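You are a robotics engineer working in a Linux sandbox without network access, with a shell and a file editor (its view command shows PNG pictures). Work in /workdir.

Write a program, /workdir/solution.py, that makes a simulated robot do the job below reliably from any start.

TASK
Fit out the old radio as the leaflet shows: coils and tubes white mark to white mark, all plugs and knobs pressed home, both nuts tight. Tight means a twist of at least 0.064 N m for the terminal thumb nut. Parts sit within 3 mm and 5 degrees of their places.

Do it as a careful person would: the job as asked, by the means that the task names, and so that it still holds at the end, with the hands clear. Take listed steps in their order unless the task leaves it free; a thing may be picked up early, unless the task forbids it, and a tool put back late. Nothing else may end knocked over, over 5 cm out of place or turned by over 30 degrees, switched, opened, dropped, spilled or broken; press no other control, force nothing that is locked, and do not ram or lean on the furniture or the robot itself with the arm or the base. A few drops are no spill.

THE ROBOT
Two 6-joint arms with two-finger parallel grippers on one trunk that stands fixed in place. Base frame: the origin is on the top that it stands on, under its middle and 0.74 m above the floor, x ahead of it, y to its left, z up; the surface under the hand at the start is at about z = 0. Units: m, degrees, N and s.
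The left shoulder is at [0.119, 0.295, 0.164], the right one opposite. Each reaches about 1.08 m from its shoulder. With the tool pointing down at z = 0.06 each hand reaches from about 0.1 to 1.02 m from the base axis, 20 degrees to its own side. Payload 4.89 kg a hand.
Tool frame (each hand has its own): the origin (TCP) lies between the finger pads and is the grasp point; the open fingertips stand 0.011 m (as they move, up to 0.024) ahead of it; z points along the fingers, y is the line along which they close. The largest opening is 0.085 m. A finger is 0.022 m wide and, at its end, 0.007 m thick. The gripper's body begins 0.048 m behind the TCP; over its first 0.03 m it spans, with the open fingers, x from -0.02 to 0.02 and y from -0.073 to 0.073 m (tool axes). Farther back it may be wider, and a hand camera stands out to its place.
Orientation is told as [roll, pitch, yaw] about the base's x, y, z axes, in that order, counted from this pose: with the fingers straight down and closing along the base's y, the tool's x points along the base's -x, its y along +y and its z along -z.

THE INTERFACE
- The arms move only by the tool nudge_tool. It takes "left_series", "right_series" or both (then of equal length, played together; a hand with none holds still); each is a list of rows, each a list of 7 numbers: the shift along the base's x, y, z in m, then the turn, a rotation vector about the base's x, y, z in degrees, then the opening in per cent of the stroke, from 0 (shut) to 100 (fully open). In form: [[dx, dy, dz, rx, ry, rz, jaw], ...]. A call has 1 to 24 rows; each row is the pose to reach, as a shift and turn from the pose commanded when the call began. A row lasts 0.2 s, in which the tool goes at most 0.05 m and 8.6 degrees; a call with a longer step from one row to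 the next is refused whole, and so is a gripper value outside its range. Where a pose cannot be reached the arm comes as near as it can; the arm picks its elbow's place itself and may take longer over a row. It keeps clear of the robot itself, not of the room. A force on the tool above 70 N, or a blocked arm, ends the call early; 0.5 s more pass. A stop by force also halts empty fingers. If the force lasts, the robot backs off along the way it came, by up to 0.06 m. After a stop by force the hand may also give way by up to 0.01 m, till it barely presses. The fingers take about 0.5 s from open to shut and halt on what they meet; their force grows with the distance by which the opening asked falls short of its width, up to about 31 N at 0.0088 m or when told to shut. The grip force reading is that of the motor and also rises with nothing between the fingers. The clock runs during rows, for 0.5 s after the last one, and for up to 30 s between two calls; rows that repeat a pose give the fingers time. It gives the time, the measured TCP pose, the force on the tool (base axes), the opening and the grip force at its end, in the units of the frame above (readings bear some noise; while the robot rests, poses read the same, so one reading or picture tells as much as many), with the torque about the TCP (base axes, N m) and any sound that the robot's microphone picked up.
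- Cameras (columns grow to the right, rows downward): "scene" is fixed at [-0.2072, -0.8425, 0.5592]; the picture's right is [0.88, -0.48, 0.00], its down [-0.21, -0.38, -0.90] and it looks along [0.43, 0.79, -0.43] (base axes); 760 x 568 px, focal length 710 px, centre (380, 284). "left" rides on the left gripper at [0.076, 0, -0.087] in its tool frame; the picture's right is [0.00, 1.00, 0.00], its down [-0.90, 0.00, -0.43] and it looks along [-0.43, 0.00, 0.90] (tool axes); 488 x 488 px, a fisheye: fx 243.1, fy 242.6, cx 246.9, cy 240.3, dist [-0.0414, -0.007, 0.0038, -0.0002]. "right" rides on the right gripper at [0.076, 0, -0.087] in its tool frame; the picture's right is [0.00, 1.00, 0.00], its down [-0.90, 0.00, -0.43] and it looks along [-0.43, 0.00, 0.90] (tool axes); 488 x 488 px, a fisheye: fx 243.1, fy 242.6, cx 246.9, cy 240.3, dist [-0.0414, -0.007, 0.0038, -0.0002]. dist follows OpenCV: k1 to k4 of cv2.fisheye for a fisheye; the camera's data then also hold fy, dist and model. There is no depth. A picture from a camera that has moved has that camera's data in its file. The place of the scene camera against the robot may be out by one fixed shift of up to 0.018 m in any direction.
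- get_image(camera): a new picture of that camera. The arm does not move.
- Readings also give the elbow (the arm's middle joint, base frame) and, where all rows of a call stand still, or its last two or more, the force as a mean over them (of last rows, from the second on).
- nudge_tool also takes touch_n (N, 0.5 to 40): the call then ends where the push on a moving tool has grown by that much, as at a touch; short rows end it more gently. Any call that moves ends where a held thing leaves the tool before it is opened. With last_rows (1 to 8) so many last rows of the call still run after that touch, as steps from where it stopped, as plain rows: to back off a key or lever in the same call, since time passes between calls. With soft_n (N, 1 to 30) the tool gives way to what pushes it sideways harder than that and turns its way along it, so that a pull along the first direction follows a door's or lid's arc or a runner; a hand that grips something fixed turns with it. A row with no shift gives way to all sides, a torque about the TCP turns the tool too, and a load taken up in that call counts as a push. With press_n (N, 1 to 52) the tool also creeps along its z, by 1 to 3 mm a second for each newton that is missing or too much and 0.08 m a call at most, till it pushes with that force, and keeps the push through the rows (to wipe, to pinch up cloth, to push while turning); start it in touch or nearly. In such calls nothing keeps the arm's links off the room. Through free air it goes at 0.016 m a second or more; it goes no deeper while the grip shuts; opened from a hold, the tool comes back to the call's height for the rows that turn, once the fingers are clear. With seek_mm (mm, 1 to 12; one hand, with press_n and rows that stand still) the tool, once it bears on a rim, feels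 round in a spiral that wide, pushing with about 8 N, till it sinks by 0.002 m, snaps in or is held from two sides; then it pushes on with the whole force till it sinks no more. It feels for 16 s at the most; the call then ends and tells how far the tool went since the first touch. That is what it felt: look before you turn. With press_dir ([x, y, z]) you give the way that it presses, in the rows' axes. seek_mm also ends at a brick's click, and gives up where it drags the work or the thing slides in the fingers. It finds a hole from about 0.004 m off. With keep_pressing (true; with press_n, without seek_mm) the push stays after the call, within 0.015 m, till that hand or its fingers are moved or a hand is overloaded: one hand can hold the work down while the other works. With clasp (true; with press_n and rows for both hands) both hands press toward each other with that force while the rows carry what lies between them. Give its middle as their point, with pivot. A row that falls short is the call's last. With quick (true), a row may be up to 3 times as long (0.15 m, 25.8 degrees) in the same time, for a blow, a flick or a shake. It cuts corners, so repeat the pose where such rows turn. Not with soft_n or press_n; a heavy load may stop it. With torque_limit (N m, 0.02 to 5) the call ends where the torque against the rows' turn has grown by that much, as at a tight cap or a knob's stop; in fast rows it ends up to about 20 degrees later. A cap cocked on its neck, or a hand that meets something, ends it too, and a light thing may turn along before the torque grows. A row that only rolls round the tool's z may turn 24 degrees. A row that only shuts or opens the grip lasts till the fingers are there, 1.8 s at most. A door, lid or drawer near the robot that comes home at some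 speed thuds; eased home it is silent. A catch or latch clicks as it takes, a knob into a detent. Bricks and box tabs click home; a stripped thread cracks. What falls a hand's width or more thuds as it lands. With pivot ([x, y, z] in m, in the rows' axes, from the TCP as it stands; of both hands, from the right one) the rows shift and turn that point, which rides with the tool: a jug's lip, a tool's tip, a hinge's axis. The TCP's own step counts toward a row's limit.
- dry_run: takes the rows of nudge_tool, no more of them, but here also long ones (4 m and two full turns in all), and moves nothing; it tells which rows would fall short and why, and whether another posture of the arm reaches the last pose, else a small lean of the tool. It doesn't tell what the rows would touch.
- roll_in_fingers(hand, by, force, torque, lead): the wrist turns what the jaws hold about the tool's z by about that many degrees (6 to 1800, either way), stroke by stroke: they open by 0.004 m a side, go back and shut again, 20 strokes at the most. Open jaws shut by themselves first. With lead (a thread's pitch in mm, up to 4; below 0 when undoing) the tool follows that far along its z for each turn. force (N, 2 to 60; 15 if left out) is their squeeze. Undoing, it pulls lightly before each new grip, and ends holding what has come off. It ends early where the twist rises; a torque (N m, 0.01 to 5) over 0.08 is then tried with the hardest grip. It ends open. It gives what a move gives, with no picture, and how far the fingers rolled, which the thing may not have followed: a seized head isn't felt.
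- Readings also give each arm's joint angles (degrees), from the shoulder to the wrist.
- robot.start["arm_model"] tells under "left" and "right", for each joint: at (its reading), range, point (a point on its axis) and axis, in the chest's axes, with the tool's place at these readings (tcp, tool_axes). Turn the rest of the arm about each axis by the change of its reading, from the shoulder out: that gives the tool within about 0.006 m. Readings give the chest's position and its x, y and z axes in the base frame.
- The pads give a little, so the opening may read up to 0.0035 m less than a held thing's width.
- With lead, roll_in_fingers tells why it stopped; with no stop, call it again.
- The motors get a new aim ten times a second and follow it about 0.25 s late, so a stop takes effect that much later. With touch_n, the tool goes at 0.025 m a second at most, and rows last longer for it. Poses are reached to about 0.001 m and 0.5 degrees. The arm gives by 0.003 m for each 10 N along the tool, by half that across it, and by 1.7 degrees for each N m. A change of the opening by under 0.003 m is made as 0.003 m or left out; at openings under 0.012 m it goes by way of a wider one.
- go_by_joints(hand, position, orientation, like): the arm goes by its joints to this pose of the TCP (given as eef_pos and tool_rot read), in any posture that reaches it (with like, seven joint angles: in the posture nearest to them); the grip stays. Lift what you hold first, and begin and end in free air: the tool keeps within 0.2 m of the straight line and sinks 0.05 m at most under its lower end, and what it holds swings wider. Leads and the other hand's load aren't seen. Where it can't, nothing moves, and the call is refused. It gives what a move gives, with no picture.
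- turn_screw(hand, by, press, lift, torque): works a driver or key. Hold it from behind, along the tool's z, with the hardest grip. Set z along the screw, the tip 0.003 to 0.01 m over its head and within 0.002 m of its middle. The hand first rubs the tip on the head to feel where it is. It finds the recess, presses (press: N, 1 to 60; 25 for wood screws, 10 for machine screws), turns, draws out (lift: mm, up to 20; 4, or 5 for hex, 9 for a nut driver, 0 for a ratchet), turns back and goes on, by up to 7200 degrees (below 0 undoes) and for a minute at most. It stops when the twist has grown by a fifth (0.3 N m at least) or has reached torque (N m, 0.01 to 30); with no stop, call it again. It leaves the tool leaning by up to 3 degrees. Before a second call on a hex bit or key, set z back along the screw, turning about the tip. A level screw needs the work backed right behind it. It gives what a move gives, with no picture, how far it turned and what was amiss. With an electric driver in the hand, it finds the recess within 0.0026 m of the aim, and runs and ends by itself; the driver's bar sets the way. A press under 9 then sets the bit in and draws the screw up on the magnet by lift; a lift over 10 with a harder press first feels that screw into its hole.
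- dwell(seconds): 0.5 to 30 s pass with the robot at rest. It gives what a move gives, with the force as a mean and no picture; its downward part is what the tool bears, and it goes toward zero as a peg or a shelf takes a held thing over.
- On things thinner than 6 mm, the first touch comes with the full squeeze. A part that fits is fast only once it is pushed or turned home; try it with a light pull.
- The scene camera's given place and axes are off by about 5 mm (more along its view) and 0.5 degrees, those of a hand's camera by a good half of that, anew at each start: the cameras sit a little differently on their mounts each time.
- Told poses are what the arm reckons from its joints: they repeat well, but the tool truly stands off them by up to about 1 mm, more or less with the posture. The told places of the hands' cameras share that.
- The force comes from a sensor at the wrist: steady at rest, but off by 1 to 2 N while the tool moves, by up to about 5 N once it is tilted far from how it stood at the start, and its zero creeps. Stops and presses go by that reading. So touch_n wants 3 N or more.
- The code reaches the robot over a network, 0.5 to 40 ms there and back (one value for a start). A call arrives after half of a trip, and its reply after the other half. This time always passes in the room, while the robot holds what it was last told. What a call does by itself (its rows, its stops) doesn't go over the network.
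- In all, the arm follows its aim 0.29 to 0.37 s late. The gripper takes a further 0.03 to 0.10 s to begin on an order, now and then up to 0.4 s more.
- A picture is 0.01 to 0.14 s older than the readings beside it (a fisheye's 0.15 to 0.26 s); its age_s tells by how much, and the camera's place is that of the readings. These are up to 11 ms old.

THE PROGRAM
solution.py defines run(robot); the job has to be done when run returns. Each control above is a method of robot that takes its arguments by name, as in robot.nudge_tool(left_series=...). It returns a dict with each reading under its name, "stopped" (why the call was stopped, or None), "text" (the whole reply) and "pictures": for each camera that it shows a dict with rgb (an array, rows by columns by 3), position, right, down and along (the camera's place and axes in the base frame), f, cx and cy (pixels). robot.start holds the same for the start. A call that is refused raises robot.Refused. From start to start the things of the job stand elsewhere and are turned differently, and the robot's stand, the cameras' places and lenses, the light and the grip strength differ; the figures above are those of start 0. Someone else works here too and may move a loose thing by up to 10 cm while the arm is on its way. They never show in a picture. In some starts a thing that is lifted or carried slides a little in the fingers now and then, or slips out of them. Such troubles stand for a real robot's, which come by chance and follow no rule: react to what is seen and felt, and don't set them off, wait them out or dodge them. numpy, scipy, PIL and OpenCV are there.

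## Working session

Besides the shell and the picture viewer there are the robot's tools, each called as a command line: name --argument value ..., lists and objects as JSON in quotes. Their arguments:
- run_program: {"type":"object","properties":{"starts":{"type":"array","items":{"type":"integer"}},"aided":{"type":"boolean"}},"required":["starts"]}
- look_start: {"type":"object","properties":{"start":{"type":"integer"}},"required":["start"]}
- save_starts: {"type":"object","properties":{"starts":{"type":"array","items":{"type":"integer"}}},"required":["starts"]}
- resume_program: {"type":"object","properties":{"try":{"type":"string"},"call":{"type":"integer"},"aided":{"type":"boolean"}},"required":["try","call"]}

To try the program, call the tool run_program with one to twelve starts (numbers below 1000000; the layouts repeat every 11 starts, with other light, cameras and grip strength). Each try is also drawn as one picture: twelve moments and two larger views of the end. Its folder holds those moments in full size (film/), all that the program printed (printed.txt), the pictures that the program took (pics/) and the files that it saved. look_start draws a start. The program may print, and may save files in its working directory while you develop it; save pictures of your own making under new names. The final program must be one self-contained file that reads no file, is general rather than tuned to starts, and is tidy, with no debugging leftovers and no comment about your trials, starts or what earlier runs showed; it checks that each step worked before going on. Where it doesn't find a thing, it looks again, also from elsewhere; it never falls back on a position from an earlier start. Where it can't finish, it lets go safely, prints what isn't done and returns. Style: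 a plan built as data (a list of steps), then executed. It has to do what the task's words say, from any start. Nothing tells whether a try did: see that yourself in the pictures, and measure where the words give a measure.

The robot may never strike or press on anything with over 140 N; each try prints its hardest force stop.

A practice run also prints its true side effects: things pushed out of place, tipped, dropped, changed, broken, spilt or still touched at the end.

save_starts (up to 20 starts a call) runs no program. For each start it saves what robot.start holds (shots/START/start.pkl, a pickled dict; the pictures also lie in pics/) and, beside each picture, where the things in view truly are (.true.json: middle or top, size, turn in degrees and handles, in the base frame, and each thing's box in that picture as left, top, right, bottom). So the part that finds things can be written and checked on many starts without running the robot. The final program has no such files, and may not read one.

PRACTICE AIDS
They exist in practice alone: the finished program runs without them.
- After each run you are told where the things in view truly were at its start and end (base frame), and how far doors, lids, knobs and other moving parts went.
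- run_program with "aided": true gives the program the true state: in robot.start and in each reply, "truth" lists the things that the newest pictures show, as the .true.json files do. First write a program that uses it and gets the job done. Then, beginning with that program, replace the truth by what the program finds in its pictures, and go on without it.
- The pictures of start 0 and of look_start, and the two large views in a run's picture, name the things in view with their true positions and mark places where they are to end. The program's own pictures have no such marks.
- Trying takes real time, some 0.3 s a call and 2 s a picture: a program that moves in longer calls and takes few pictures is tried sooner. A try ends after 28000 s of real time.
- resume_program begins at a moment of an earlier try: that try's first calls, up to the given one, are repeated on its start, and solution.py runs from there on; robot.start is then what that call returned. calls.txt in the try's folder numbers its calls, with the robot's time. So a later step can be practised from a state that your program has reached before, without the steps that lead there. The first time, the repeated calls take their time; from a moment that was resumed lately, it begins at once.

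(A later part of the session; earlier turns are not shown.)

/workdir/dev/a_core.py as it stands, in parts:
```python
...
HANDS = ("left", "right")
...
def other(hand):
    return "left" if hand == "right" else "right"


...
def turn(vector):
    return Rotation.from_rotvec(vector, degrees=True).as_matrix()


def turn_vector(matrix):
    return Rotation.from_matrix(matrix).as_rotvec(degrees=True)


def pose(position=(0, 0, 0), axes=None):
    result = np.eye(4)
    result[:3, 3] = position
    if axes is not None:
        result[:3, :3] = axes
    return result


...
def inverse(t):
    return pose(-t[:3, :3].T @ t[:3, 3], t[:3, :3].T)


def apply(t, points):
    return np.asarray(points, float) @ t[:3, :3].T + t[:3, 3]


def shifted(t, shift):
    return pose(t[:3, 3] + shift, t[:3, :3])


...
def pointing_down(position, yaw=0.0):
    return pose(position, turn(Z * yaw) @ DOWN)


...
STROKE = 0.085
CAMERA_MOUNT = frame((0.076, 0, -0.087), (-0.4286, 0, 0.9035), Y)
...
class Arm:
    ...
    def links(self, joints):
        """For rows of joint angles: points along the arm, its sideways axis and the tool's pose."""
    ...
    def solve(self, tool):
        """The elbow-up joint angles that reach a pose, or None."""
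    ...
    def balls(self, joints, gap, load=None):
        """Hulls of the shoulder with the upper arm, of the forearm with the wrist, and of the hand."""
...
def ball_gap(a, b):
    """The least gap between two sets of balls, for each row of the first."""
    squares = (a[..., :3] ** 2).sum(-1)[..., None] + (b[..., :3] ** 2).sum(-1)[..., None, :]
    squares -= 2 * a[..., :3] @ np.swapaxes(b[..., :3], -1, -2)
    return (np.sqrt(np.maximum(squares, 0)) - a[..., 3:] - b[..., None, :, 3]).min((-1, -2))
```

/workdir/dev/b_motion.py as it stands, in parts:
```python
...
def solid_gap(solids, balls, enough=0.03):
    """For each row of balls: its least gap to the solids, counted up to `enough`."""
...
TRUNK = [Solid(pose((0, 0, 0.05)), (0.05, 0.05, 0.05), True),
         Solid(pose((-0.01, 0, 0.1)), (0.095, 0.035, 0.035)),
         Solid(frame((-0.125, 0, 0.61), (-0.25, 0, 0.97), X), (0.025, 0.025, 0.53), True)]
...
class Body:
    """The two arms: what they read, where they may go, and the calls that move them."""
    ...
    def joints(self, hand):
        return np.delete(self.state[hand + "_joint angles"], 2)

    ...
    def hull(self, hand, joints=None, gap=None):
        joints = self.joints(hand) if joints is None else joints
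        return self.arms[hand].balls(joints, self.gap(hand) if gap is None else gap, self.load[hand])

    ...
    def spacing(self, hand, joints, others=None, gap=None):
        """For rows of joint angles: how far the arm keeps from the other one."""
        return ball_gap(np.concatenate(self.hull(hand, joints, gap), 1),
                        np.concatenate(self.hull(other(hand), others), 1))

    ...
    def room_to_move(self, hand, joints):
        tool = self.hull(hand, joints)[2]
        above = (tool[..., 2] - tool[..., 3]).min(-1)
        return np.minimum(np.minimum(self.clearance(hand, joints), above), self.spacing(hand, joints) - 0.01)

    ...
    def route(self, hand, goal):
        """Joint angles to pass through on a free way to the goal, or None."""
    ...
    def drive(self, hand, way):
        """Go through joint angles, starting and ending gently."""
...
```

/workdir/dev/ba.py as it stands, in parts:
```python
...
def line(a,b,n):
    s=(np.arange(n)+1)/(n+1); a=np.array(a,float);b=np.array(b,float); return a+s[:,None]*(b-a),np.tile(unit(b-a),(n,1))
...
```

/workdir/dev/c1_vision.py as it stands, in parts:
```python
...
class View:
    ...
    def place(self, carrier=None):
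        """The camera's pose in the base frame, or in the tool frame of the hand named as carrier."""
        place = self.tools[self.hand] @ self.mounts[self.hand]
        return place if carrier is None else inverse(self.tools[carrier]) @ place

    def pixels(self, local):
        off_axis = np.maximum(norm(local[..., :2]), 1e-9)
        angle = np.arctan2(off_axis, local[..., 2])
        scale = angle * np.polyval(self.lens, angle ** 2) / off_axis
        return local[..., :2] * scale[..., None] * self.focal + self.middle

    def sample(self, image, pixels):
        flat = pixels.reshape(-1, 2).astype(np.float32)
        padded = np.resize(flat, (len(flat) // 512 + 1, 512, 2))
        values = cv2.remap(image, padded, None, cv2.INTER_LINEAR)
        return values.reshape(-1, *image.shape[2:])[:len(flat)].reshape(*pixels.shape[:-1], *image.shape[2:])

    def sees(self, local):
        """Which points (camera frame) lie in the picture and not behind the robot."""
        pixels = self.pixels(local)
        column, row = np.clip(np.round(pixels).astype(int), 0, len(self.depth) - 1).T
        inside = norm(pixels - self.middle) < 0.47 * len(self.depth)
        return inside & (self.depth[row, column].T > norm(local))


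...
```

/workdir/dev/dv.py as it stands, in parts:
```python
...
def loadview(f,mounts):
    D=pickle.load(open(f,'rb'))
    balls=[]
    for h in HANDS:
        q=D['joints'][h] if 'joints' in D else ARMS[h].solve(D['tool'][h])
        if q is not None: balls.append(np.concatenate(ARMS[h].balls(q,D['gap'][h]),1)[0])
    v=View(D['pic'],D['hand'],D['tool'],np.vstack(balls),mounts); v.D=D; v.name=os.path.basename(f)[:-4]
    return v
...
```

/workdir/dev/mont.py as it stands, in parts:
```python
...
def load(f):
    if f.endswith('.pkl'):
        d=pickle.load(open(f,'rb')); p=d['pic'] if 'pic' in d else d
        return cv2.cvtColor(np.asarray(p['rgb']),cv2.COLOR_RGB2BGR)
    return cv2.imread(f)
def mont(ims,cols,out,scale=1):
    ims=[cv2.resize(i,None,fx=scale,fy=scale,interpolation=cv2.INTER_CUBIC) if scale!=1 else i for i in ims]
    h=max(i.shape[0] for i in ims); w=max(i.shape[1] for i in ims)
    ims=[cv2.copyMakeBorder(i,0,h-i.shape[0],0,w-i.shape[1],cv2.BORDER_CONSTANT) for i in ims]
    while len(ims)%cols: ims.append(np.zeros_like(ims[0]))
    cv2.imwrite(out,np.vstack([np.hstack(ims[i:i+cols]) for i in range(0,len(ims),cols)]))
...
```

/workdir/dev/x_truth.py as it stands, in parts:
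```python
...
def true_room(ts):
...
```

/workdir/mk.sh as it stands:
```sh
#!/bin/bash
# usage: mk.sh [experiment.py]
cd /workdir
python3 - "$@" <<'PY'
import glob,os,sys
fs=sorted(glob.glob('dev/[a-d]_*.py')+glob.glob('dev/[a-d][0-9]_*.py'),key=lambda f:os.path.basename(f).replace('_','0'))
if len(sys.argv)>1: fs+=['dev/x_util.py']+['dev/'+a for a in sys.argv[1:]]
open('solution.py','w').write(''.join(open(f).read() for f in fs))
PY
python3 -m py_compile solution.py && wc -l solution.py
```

View /workdir/pics/m.png

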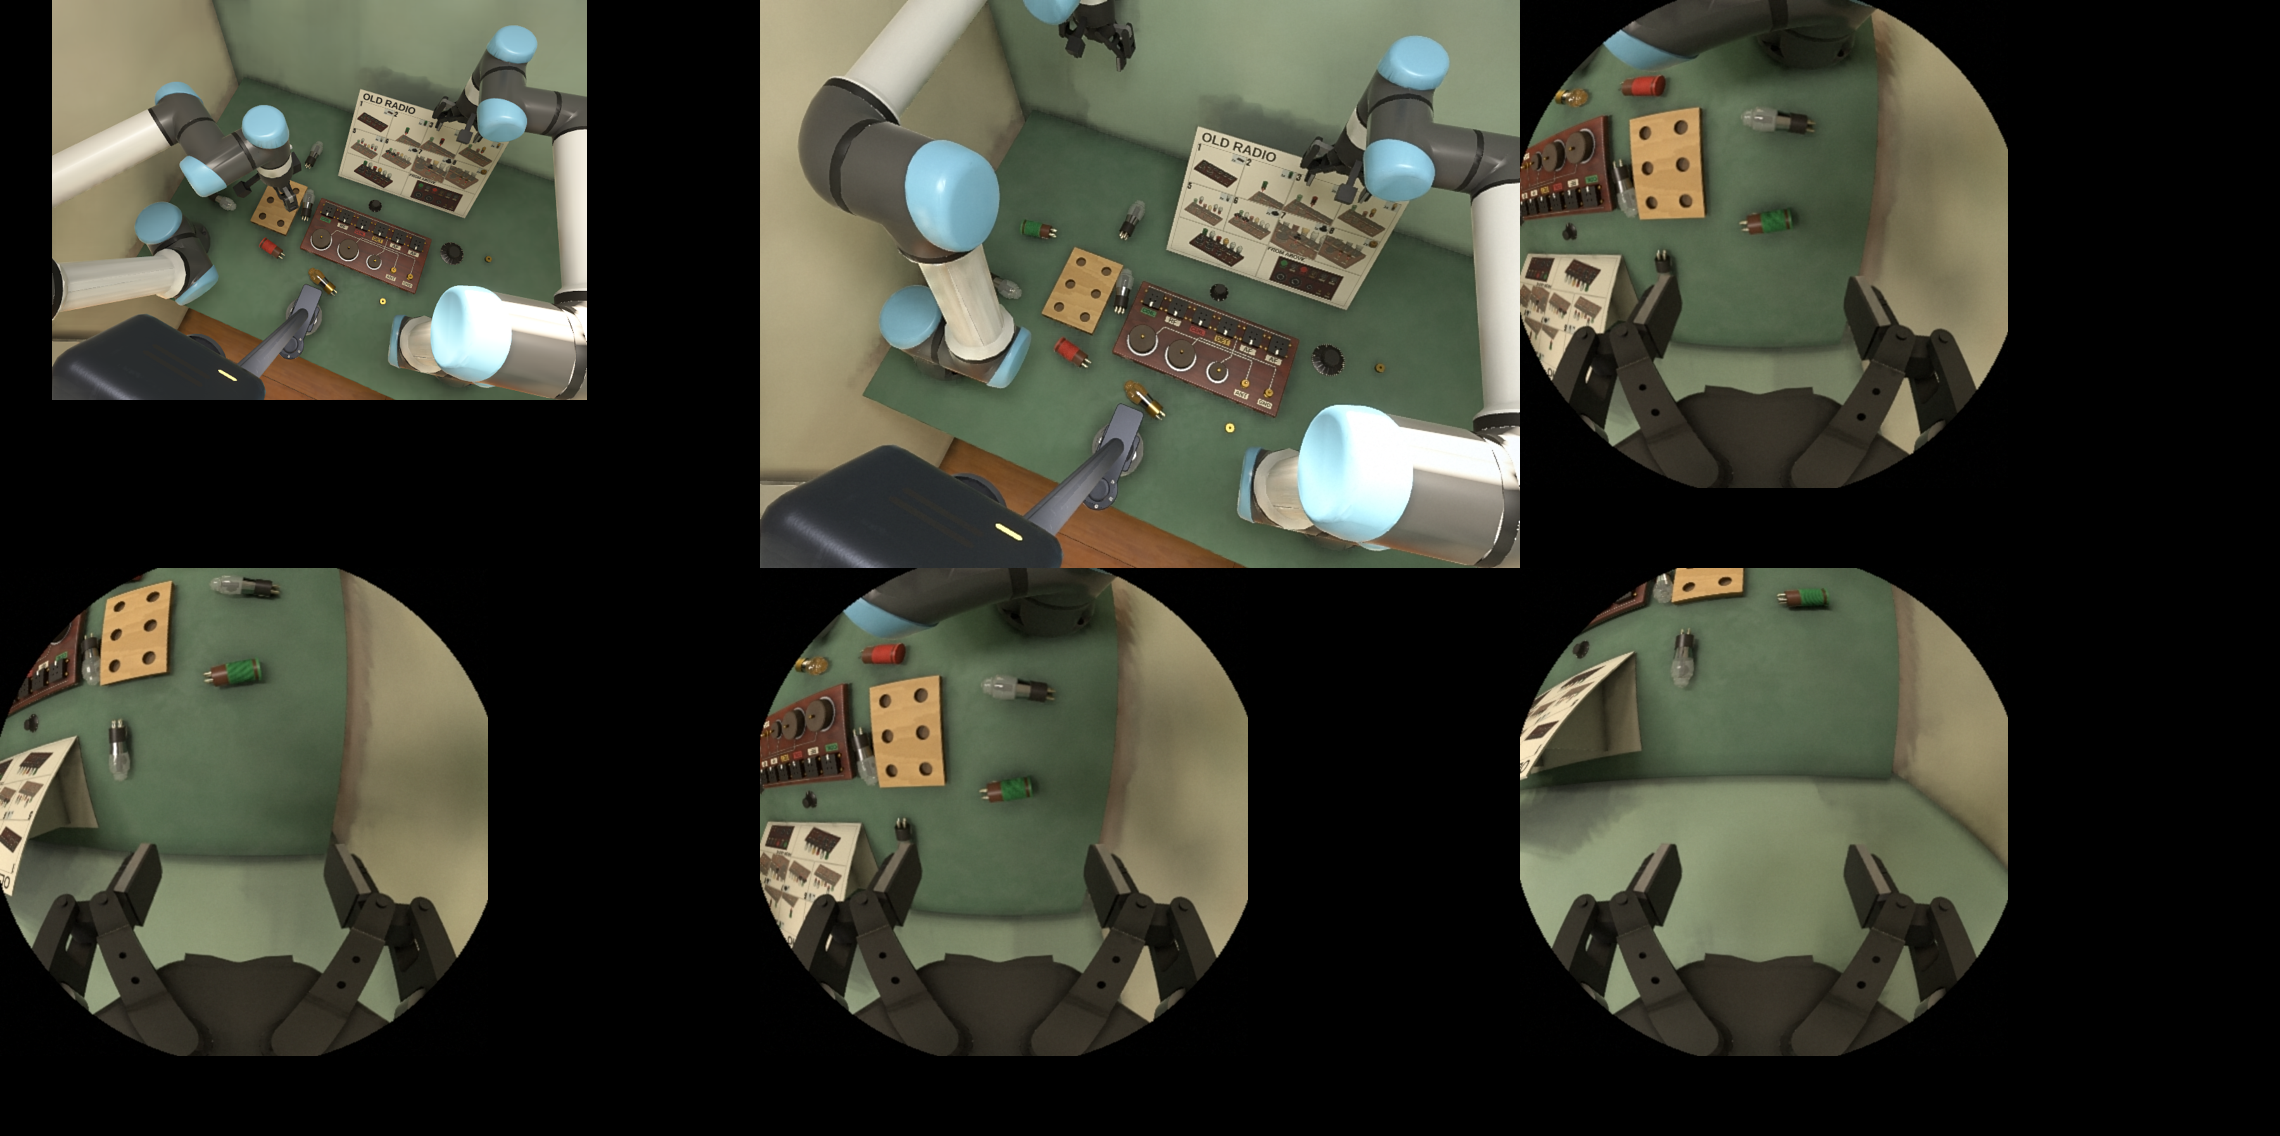

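```bash
cd /workdir/dev; cat > t_blk.py <<'E'
from fake import *
A=ARMS['left']
prev=None
for i,(x,y,yaw) in enumerate([(0.42,0.38,0),(0.24,0.36,0),(0.14,0.17,-45),(0.38,0.10,0)]):
    T=pointing_down((x,y,0.285),yaw); T=shifted(T,-0.076*T[:3,0]); q=A.solve(T)
    n,f,t=A.balls(q,0.085); al=np.concatenate([n,f,t],1)[0]; k=np.argmax(al[:,1]+al[:,3])
    print(q.round(1),'max y',(al[k,1]+al[k,3]).round(3),al[k].round(3),k,n.shape,f.shape)
    if prev is not None:
        for s in np.linspace(0,1,11):
            n,f,t=A.balls(prev+(q-prev)*s,0.085); al=np.concatenate([n,f,t],1)[0]; k=np.argmax(al[:,1]+al[:,3]); print('   ',(al[k,1]+al[k,3]).round(3),al[k].round(3),k, 'minx',(al[:,0]-al[:,3]).min().round(3))
    prev=q
m={h:CAMERA_MOUNT for h in HANDS}
def ortho(v,x0,x1,y0,y1,res,z=0):
    xs=np.arange(x1,x0,-res); ys=np.arange(y1,y0,-res); P=np.stack(np.broadcast_arrays(xs[:,None],ys[None],z),-1)
    L=apply(inverse(v.place()),P); ok=v.sees(L.reshape(-1,3)).reshape(L.shape[:2]); im=v.sample(v.rgb,v.pixels(L)); return im*ok[...,None]
ims=[]
for n in ('start_left','sur_left_0','sur_left_1'):
    v=loadview(f'../runs/010_start16/{n}.pkl',m); o=ortho(v,0,0.8,0.2,0.8,0.001)[...,::-1].astype(np.uint8).copy()
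    for y in (0.5,0.55,0.6): cv2.line(o,(int((0.8-y)*1000),0),(int((0.8-y)*1000),800),(0,255,255),1)
    ims.append(o)
mont(ims,3,'../pics/m.png')
E
python3 t_blk.py
```

```text
[-12.6  -9.7 107.9  98.2  90.  -12.6] max y 0.546 [0.366 0.502 0.527 0.044] 43 (1, 29, 4) (1, 30, 4)
[-17.5 -38.5 124.1  85.5  90.  -17.5] max y 0.514 [0.176 0.47  0.527 0.044] 43 (1, 29, 4) (1, 30, 4)
    0.546 [0.366 0.502 0.527 0.044] 43 minx -0.067
    0.544 [0.346 0.5   0.531 0.044] 43 minx -0.087
    0.542 [0.326 0.498 0.535 0.044] 43 minx -0.107
    0.539 [0.307 0.495 0.537 0.044] 43 minx -0.127
    0.536 [0.287 0.492 0.539 0.044] 43 minx -0.146
    0.533 [0.268 0.489 0.539 0.044] 43 minx -0.164
    0.53 [0.249 0.486 0.539 0.044] 43 minx -0.182
    0.526 [0.23  0.482 0.537 0.044] 43 minx -0.2
    0.522 [0.212 0.478 0.535 0.044] 43 minx -0.217
    0.518 [0.194 0.474 0.531 0.044] 43 minx -0.233
    0.514 [0.176 0.47  0.527 0.044] 43 minx -0.248
[ 42.4 -26.3 118.9  92.7  90.   -2.6] max y 0.594 [-0.092  0.532  0.545  0.062] 24 (1, 29, 4) (1, 30, 4)
    0.514 [0.176 0.47  0.527 0.044] 43 minx -0.248
    0.503 [0.188 0.459 0.528 0.044] 43 minx -0.25
    0.496 [0.06  0.42  0.014 0.076] 0 minx -0.249
    0.496 [0.06  0.42  0.014 0.076] 0 minx -0.246
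    0.496 [0.06  0.42  0.014 0.076] 0 minx -0.254
    0.512 [-0.166  0.45   0.523  0.062] 24 minx -0.258
    0.533 [-0.155  0.471  0.528  0.062] 24 minx -0.261
    0.552 [-0.141  0.49   0.532  0.062] 24 minx -0.26
    0.568 [-0.126  0.506  0.537  0.062] 24 minx -0.258
    0.582 [-0.109  0.52   0.541  0.062] 24 minx -0.253
    0.594 [-0.092  0.532  0.545  0.062] 24 minx -0.247
[23.7  0.5 98.6 99.1 90.  23.7] max y 0.496 [0.06  0.42  0.014 0.076] 0 (1, 29, 4) (1, 30, 4)
    0.594 [-0.092  0.532  0.545  0.062] 24 minx -0.247
    0.577 [-0.082  0.515  0.554  0.062] 24 minx -0.234
    0.561 [-0.071  0.499  0.561  0.062] 24 minx -0.219
    0.546 [-0.058  0.484  0.568  0.062] 24 minx -0.203
    0.531 [-0.045  0.469  0.573  0.062] 24 minx -0.186
    0.517 [-0.03   0.455  0.578  0.062] 24 minx -0.167
    0.504 [-0.014  0.442  0.582  0.062] 24 minx -0.148
    0.496 [0.06  0.42  0.014 0.076] 0 minx -0.128
    0.496 [0.06  0.42  0.014 0.076] 0 minx -0.106
    0.496 [0.06  0.42  0.014 0.076] 0 minx -0.084
    0.496 [0.06  0.42  0.014 0.076] 0 minx -0.066
```

View /workdir/pics/m.png

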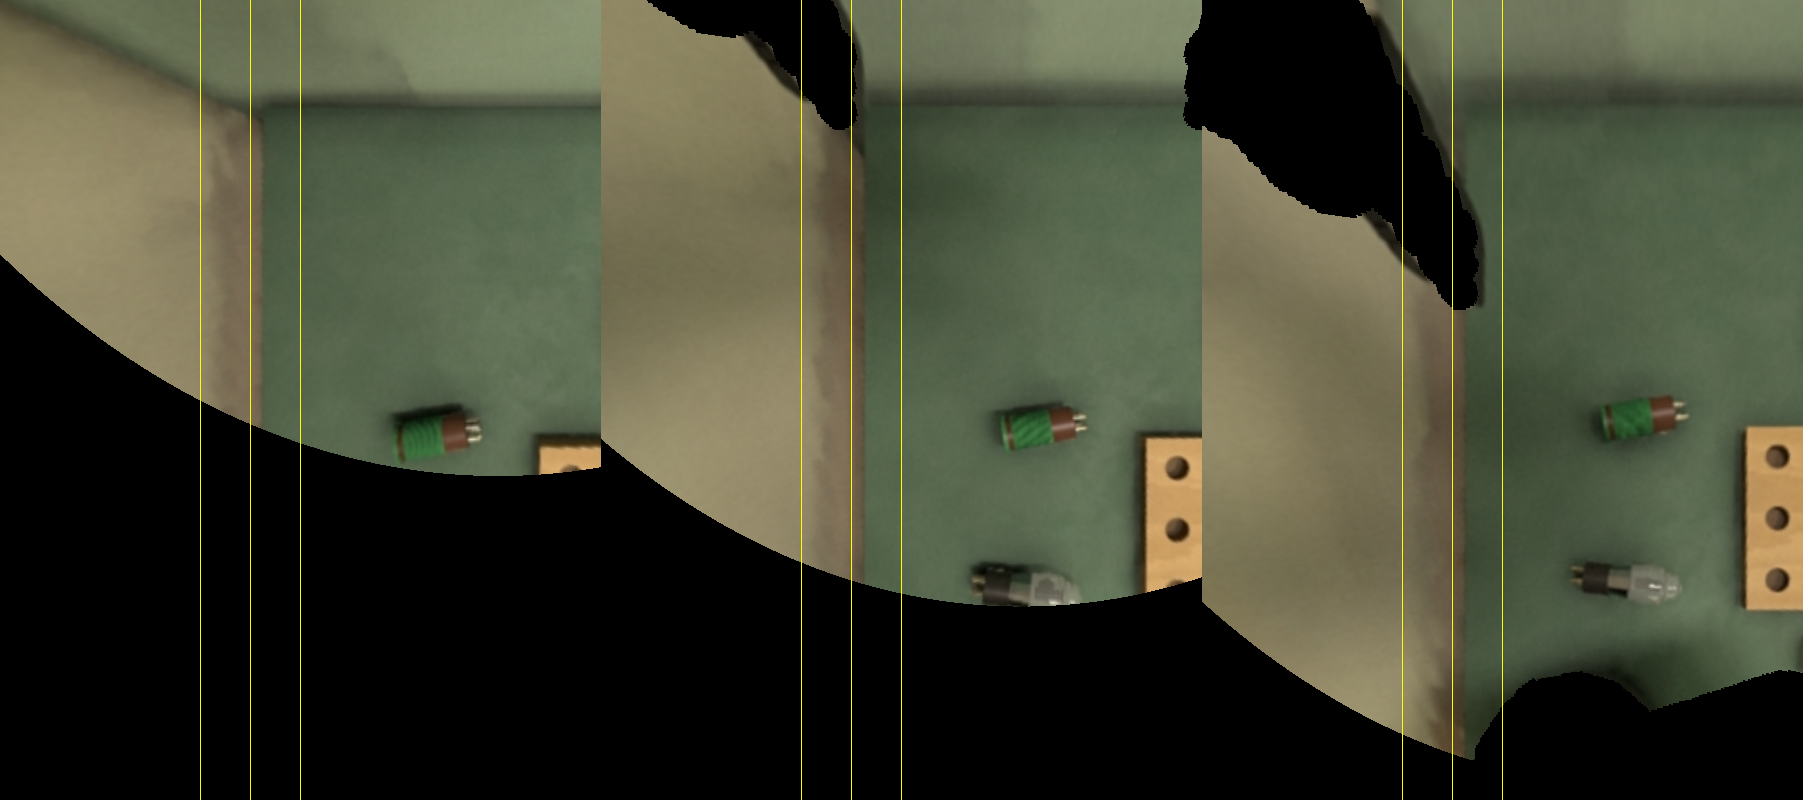

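```bash
cd /workdir/dev; grep -h -E "joint angles|out of reach|LAG \(" ../runs/010_start1[3479]/printed.txt | cut -c1-220; cat > t_blk.py <<'E'
from fake import *
def info(ql,qr):
    L=ARMS['left'].balls(np.array(ql,float),0.085); R=ARMS['right'].balls(np.array(qr,float),0.085)
    for i,a in enumerate(L):
        print([ball_gap(a,b).round(3)[0] for b in R], 'trunk',solid_gap(TRUNK,a,0.2).round(3))
    print('r trunk',[solid_gap(TRUNK,a,0.2).round(3) for a in R])
info([64.2,-1,90.5,89.7,89.9,-101.4],[15,-0.1,90.1,90.1,89.9,-52.2])
for f in sorted(glob.glob('../runs/010_start1[347]/hov*.pkl'),key=os.path.getmtime):
    D=pickle.load(open(f,'rb')); print(f,D['kind'],D['hand'],D['joints'])
E
python3 t_blk.py
```

```text
LAG (np.float64(0.037026999616019574), np.float64(4.368693963630332)) 5]
left hand out of reach, approached as far as the arm can: row 23 (row 23: the arm would meet the robot's body; short by 0.017 m and 2.0 degrees)
right_joint angles: [15.0, 0.0, 0.0, 90.0, 89.8, 89.9, -39.3]
LAG (np.float64(0.016367446699534334), np.float64(1.1045359626749076)) 85]
right_joint angles: [79.6, 31.4, 0.0, 86.9, 118.9, 91.8, 69.6]
right hand out of reach, approached as far as the arm can: row 22 (row 22: the arm would meet the other arm; short by 0.017 m and 1.0 degrees)
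LAG (np.float64(0.01006963286740579), np.float64(1.1045359626749087)) 5]
right_joint angles: [79.5, 31.4, 0.0, 86.9, 119.0, 91.8, 69.6]
right hand out of reach, approached as far as the arm can: row 2 (row 2: the arm would meet the other arm; short by 0.008 m and 1.0 degrees)
LAG (np.float64(0.01257597376273423), np.float64(1.1045359626749043)) 5]
right_joint angles: [79.5, 31.4, 0.0, 86.9, 119.0, 91.8, 69.6]
right hand out of reach, approached as far as the arm can: row 1 (row 1: the arm would meet the other arm; short by 0.003 m and 0.0 degrees)
LAG (np.float64(0.028437123623882888), np.float64(5.300942639606342)) 5081]
left hand out of reach, approached as far as the arm can: row 20 (row 20: the arm would meet the other arm; short by 0.008 m and 1.0 degrees)
right_joint angles: [65.0, 0.2, 0.0, 59.7, 59.8, 90.0, -21.4]
LAG (np.float64(0.0282720710242458), np.float64(20.30024372199312)) 0.508]
left hand out of reach, approached as far as the arm can: row 1 (row 1: the arm would meet the other arm; short by 0.003 m and 3.0 degrees)
right_joint angles: [65.0, 0.2, 0.0, 59.7, 59.8, 90.0, -21.4]
LAG (np.float64(0.028272071024245782), np.float64(34.80013923353167)) 0.508]
left hand out of reach, approached as far as the arm can: row 2 (row 2: the arm would meet the other arm; short by 0.006 m and 8.0 degrees)
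right_joint angles: [65.0, 0.2, 0.0, 59.7, 59.8, 90.0, -21.4]
LAG (np.float64(0.015677451378715453), np.float64(1.8262262532849696)) ut of reach, approached as far as the arm can: row 9 (row 9: the arm would meet the robot's body; short by 0.016 m and 2.0 degrees)
right_joint angles: [40.1, -20.0, 0.0, 99.9, 80.0, 90.1, -42.8]
LAG (np.float64(0.008697700845625855), np.float64(4.001249297170125)) eft hand out of reach, approached as far as the arm can: row 7 (row 7: the arm would meet the other arm; short by 0.009 m and 4.0 degrees)
right_joint angles: [15.0, -0.1, 0.0, 90.1, 90.1, 89.9, -52.2]
LAG (np.float64(0.008936339485017618), np.float64(4.10626470434036)) finger_gap: 0.0851
left_joint angles: [64.2, -1.0, 0.0, 90.5, 89.7, 89.9, -101.4]
right_joint angles: [15.0, -0.1, 0.0, 90.1, 90.1, 89.9, -52.2]
LAG (np.float64(0.008894792361111814), np.float64(4.002410991136828)) t_finger_gap: 0.0851
left_joint angles: [39.0, -0.4, 0.0, 89.8, 89.3, 89.9, -98.2]
right_joint angles: [-8.1, 11.4, 0.0, 117.9, 129.3, 89.9, -68.2]
[np.float64(0.501), np.float64(0.597), np.float64(0.633)] trunk [0.2]
[np.float64(0.128), np.float64(0.175), np.float64(0.255)] trunk [0.145]
[np.float64(0.139), np.float64(0.184), np.float64(0.197)] trunk [0.156]
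r trunk [array([0.164]), array([0.2]), array([0.2])]
../runs/010_start17/hov_0.pkl green coil left {'left': array([ 69.9,  -6.7, 141.9, 103.4, 117.9, 143.1]), 'right': array([ 40.1, -20. ,  99.9,  80. ,  90.1, -42.8])}
../runs/010_start17/hov_1.pkl red coil left {'left': array([ 19.8,   4. , 126.4, 130.6,  91.7,  81.8]), 'right': array([ 40.1, -20. ,  99.9,  80. ,  90.1, -42.8])}
../runs/010_start17/hov_2.pkl amplifier tube left {'left': array([-40.4, -31.8, 151.4, 121.3,  89.7, -11.5]), 'right': array([ 40.1, -20. ,  99.9,  80. ,  90.1, -42.8])}
../runs/010_start17/hov_3.pkl amplifier tube left {'left': array([  -9.5,    0.9,  137.8,  152.5,  101.9, -140.1]), 'right': array([ 40.1, -20. ,  99.9,  80. ,  90.1, -42.8])}
../runs/010_start14/hov_0.pkl red coil left {'left': array([ 33.9, -12.7, 139. , 110.2,  81.2,  27.7]), 'right': array([ 15. ,   0.2,  89.7,  89.7,  90. , -54.5])}
../runs/010_start17/hov_4.pkl amplifier tube left {'left': array([  -3.6,    0.2,  130. ,  129. ,   88.9, -134.5]), 'right': array([ 40.1, -20. ,  99.9,  80. ,  90.1, -42.8])}
../runs/010_start14/hov_1.pkl green coil left {'left': array([ 35.6,  -8.6, 137.5, 126.9,  90.6, 164.4]), 'right': array([ 15. ,   0.2,  89.7,  89.7,  90. , -54.5])}
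../runs/010_start17/hov_5.pkl detector tube right {'left': array([  -3.6,    0.2,  130. ,  129. ,   88.9, -134.5]), 'right': array([ 37.7,  19.9, 106.4, 127.6,  88.5, -41.3])}
../runs/010_start17/hov_6.pkl thumb nut right {'left': array([  -3.6,    0.2,  130. ,  129. ,   88.9, -134.5]), 'right': array([ 26.2,  17.7, 109.4, 127. ,  89.8, -48.6])}
../runs/010_start14/hov_2.pkl amplifier tube left {'left': array([-14.8,  -6.1, 136.8, 132.6,  89.4, -10.6]), 'right': array([ 15. ,   0.2,  89.7,  89.7,  90. , -54.4])}
../runs/010_start17/hov_8.pkl filament knob right {'left': array([  -3.6,    0.2,  130. ,  129. ,   88.9, -134.5]), 'right': array([  7.5,   4.3, 124.8, 129. ,  89.9, -67.3])}
../runs/010_start14/hov_3.pkl amplifier tube left {'left': array([-18.6, -24.8, 147.7, 121.1,  90.8, 149.3]), 'right': array([ 15. ,   0.2,  89.7,  89.7,  90. , -54.4])}
../runs/010_start17/hov_10.pkl tuning dial left {'left': array([ 68.6,  51.8,  50.8, 102.7,  90.3, -66.3]), 'right': array([ 14.9,   0. ,  90. ,  90.1,  89.7, -67.3])}
../runs/010_start14/hov_4.pkl amplifier tube left {'left': array([ 25.4, -33.1, 150.3, 104.2, 102.5, -43.1]), 'right': array([ 15. ,   0.2,  89.7,  89.7,  90. , -54.4])}
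../runs/010_start13/hov_0.pkl green coil left {'left': array([ -18.4,   -5.2,  134.8,  127.7,   89.1, -149.2]), 'right': array([ 15. ,   0. ,  90. ,  89.8,  89.9, -39.3])}
../runs/010_start14/hov_5.pkl detector tube left {'left': array([  9.9,   5.9, 124.5, 130.9,  91.8,  68.9]), 'right': array([ 15. ,   0.2,  89.7,  89.7,  90. , -54.5])}
../runs/010_start13/hov_1.pkl red coil left {'left': array([  6.3,  -7.2, 137.7, 132.3,  89.2, -25.7]), 'right': array([ 15. ,   0. ,  90. ,  89.8,  89.9, -39.3])}
../runs/010_start14/hov_6.pkl tuning dial right {'left': array([  9.9,   5.9, 124.5, 130.9,  91.8,  68.9]), 'right': array([ 53.6,  -1.5, 130.7, 128.9,  89.9, -21.3])}
../runs/010_start13/hov_2.pkl amplifier tube left {'left': array([-32.4, -24.8, 147.7, 121. ,  89.9,   0.4]), 'right': array([ 15. ,   0. ,  90. ,  89.8,  89.9, -39.3])}
../runs/010_start13/hov_3.pkl detector tube left {'left': array([ -32.6,  -40.8,  151.6,   99.9,  100.6, -125.3]), 'right': array([ 15. ,   0. ,  90. ,  89.8,  89.9, -39.3])}
../runs/010_start14/hov_10.pkl filament knob right {'left': array([15. ,  0. , 90. , 90. , 90. , -9.5]), 'right': array([ -11.6,    3.2,  126. ,  129.1,   90. , -101.6])}
../runs/010_start13/hov_5.pkl amplifier tube left {'left': array([ 20.5,   1.1, 129.6, 130.9,  87.8, -86.9]), 'right': array([-10. ,  10.1,  39.9,  49.8,  90.1,  69.4])}
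../runs/010_start13/hov_6.pkl filament knob right {'left': array([ 20.5,   1.1, 129.6, 130.9,  87.8, -86.9]), 'right': array([ 31.5,   4.2, 124.9, 129. ,  90.2, 106.8])}
../runs/010_start13/hov_8.pkl tuning dial left {'left': array([ 78.7,  27.1,  93.9, 121. ,  89.9, -26.5]), 'right': array([ 65. ,   9.8,  40.3,  50.1,  89.9, 106.8])}
../runs/010_start13/hov_10.pkl tuning dial right {'left': array([-10. ,  -0.2,  90.3,  90.3,  90. , -26.9]), 'right': array([  0.9,   2.5, 126.9, 129.6,  90.1,  46. ])}
```

```bash
cd /workdir/dev; cat > e6.py <<'E'

def rows_of(b,h,poses):
    base=b.aim[h]
    return [[float(v) for v in (*(t[:3,3]-base[:3,3]),*turn_vector(t[:3,:3]@base[:3,:3].T),100*b.jaw[h]/STROKE)] for t in poses]
def run(robot):
    t0=time.time(); room,parts,radio=true_room(robot.start['truth']); room.left_wall=0.57; b=Body(robot,room)
    for h in HANDS: b.jaw[h]=0.085
    rng=np.random.default_rng(int(abs(robot.start['left_eef_pos'][0]*1e4+robot.start['pictures']['left']['f']*10)))
    out=[]
    def rand_pose(h,wide=True):
        while True:
            p=(rng.uniform(0.0,0.55),rng.uniform(-0.45,0.45),rng.uniform(0.02,0.35))
            T=pointing_down(p,rng.uniform(-180,180)); az=rng.uniform(0,2*np.pi); tilt=rng.choice([0,0,20,45,60])
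            T=pose(p,turn(tilt*np.array([np.cos(az),np.sin(az),0]))@T[:3,:3]); q=b.arms[h].solve(T)
            if q is not None: return q
    def own(h,q):
        near,far,tool=b.hull(h,q); al=np.concatenate([near[:,6:],far,tool],1)
        return np.minimum(np.minimum(solid_gap(TRUNK,al,0.2),b.spacing(h,q)),0.02+ball_gap(np.concatenate([far,tool],1)[:,10:],near[:,:-7]))
    first=True
    for rnd in range(8):
        h=HANDS[rnd%2]
        for k in range(200):
            q=rand_pose(h)
            if b.room_to_move(h,q)[0]>0.02 and own(h,q)[0]>0.1 and b.arms[h].tool(q)[2,3]>0.15:
                way=b.route(h,q)
                if way is not None and own(h,np.vstack([np.linspace(a,c,15) for a,c in zip(way,way[1:])])).min()>0.08:
                    try: b.drive(h,way)
                    except Trouble as e: print(e)
                    b.aim[h]=b.tool(h); break
        for h in HANDS:
            n=0
            for k in range(400):
                q0=b.joints(h); q=rand_pose(h); qs=np.linspace(q0,q,120); g=own(h,qs)
                if g.min()>0.005 or g[0]<0.07: continue
                e=np.argmax(g<=0.005); s=np.flatnonzero(g[:e]>min(0.11,g[0]-0.005))[-1]
                sh=np.concatenate([np.linspace(0,s,7)[1:],np.linspace(s,e,19)[1:]])/119
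                qq=q0+(q-q0)*sh[:,None]
                try: r=robot.dry_run(**{h+'_series':rows_of(b,h,b.arms[h].links(qq)[2])})
                except robot.Refused as e: print(e); continue
                if first: print(r); first=False
                out.append({'h':h,'qq':qq,'o':b.joints(other(h)),'text':r['text']}); n+=1
                if n>=12: break
    pickle.dump(out,open('dry.pkl','wb')); print(len(out),time.time()-t0,b.state['time_s'])
E
cd ..; ./mk.sh x_truth.py e6.py
```

```text
1021 solution.py
```

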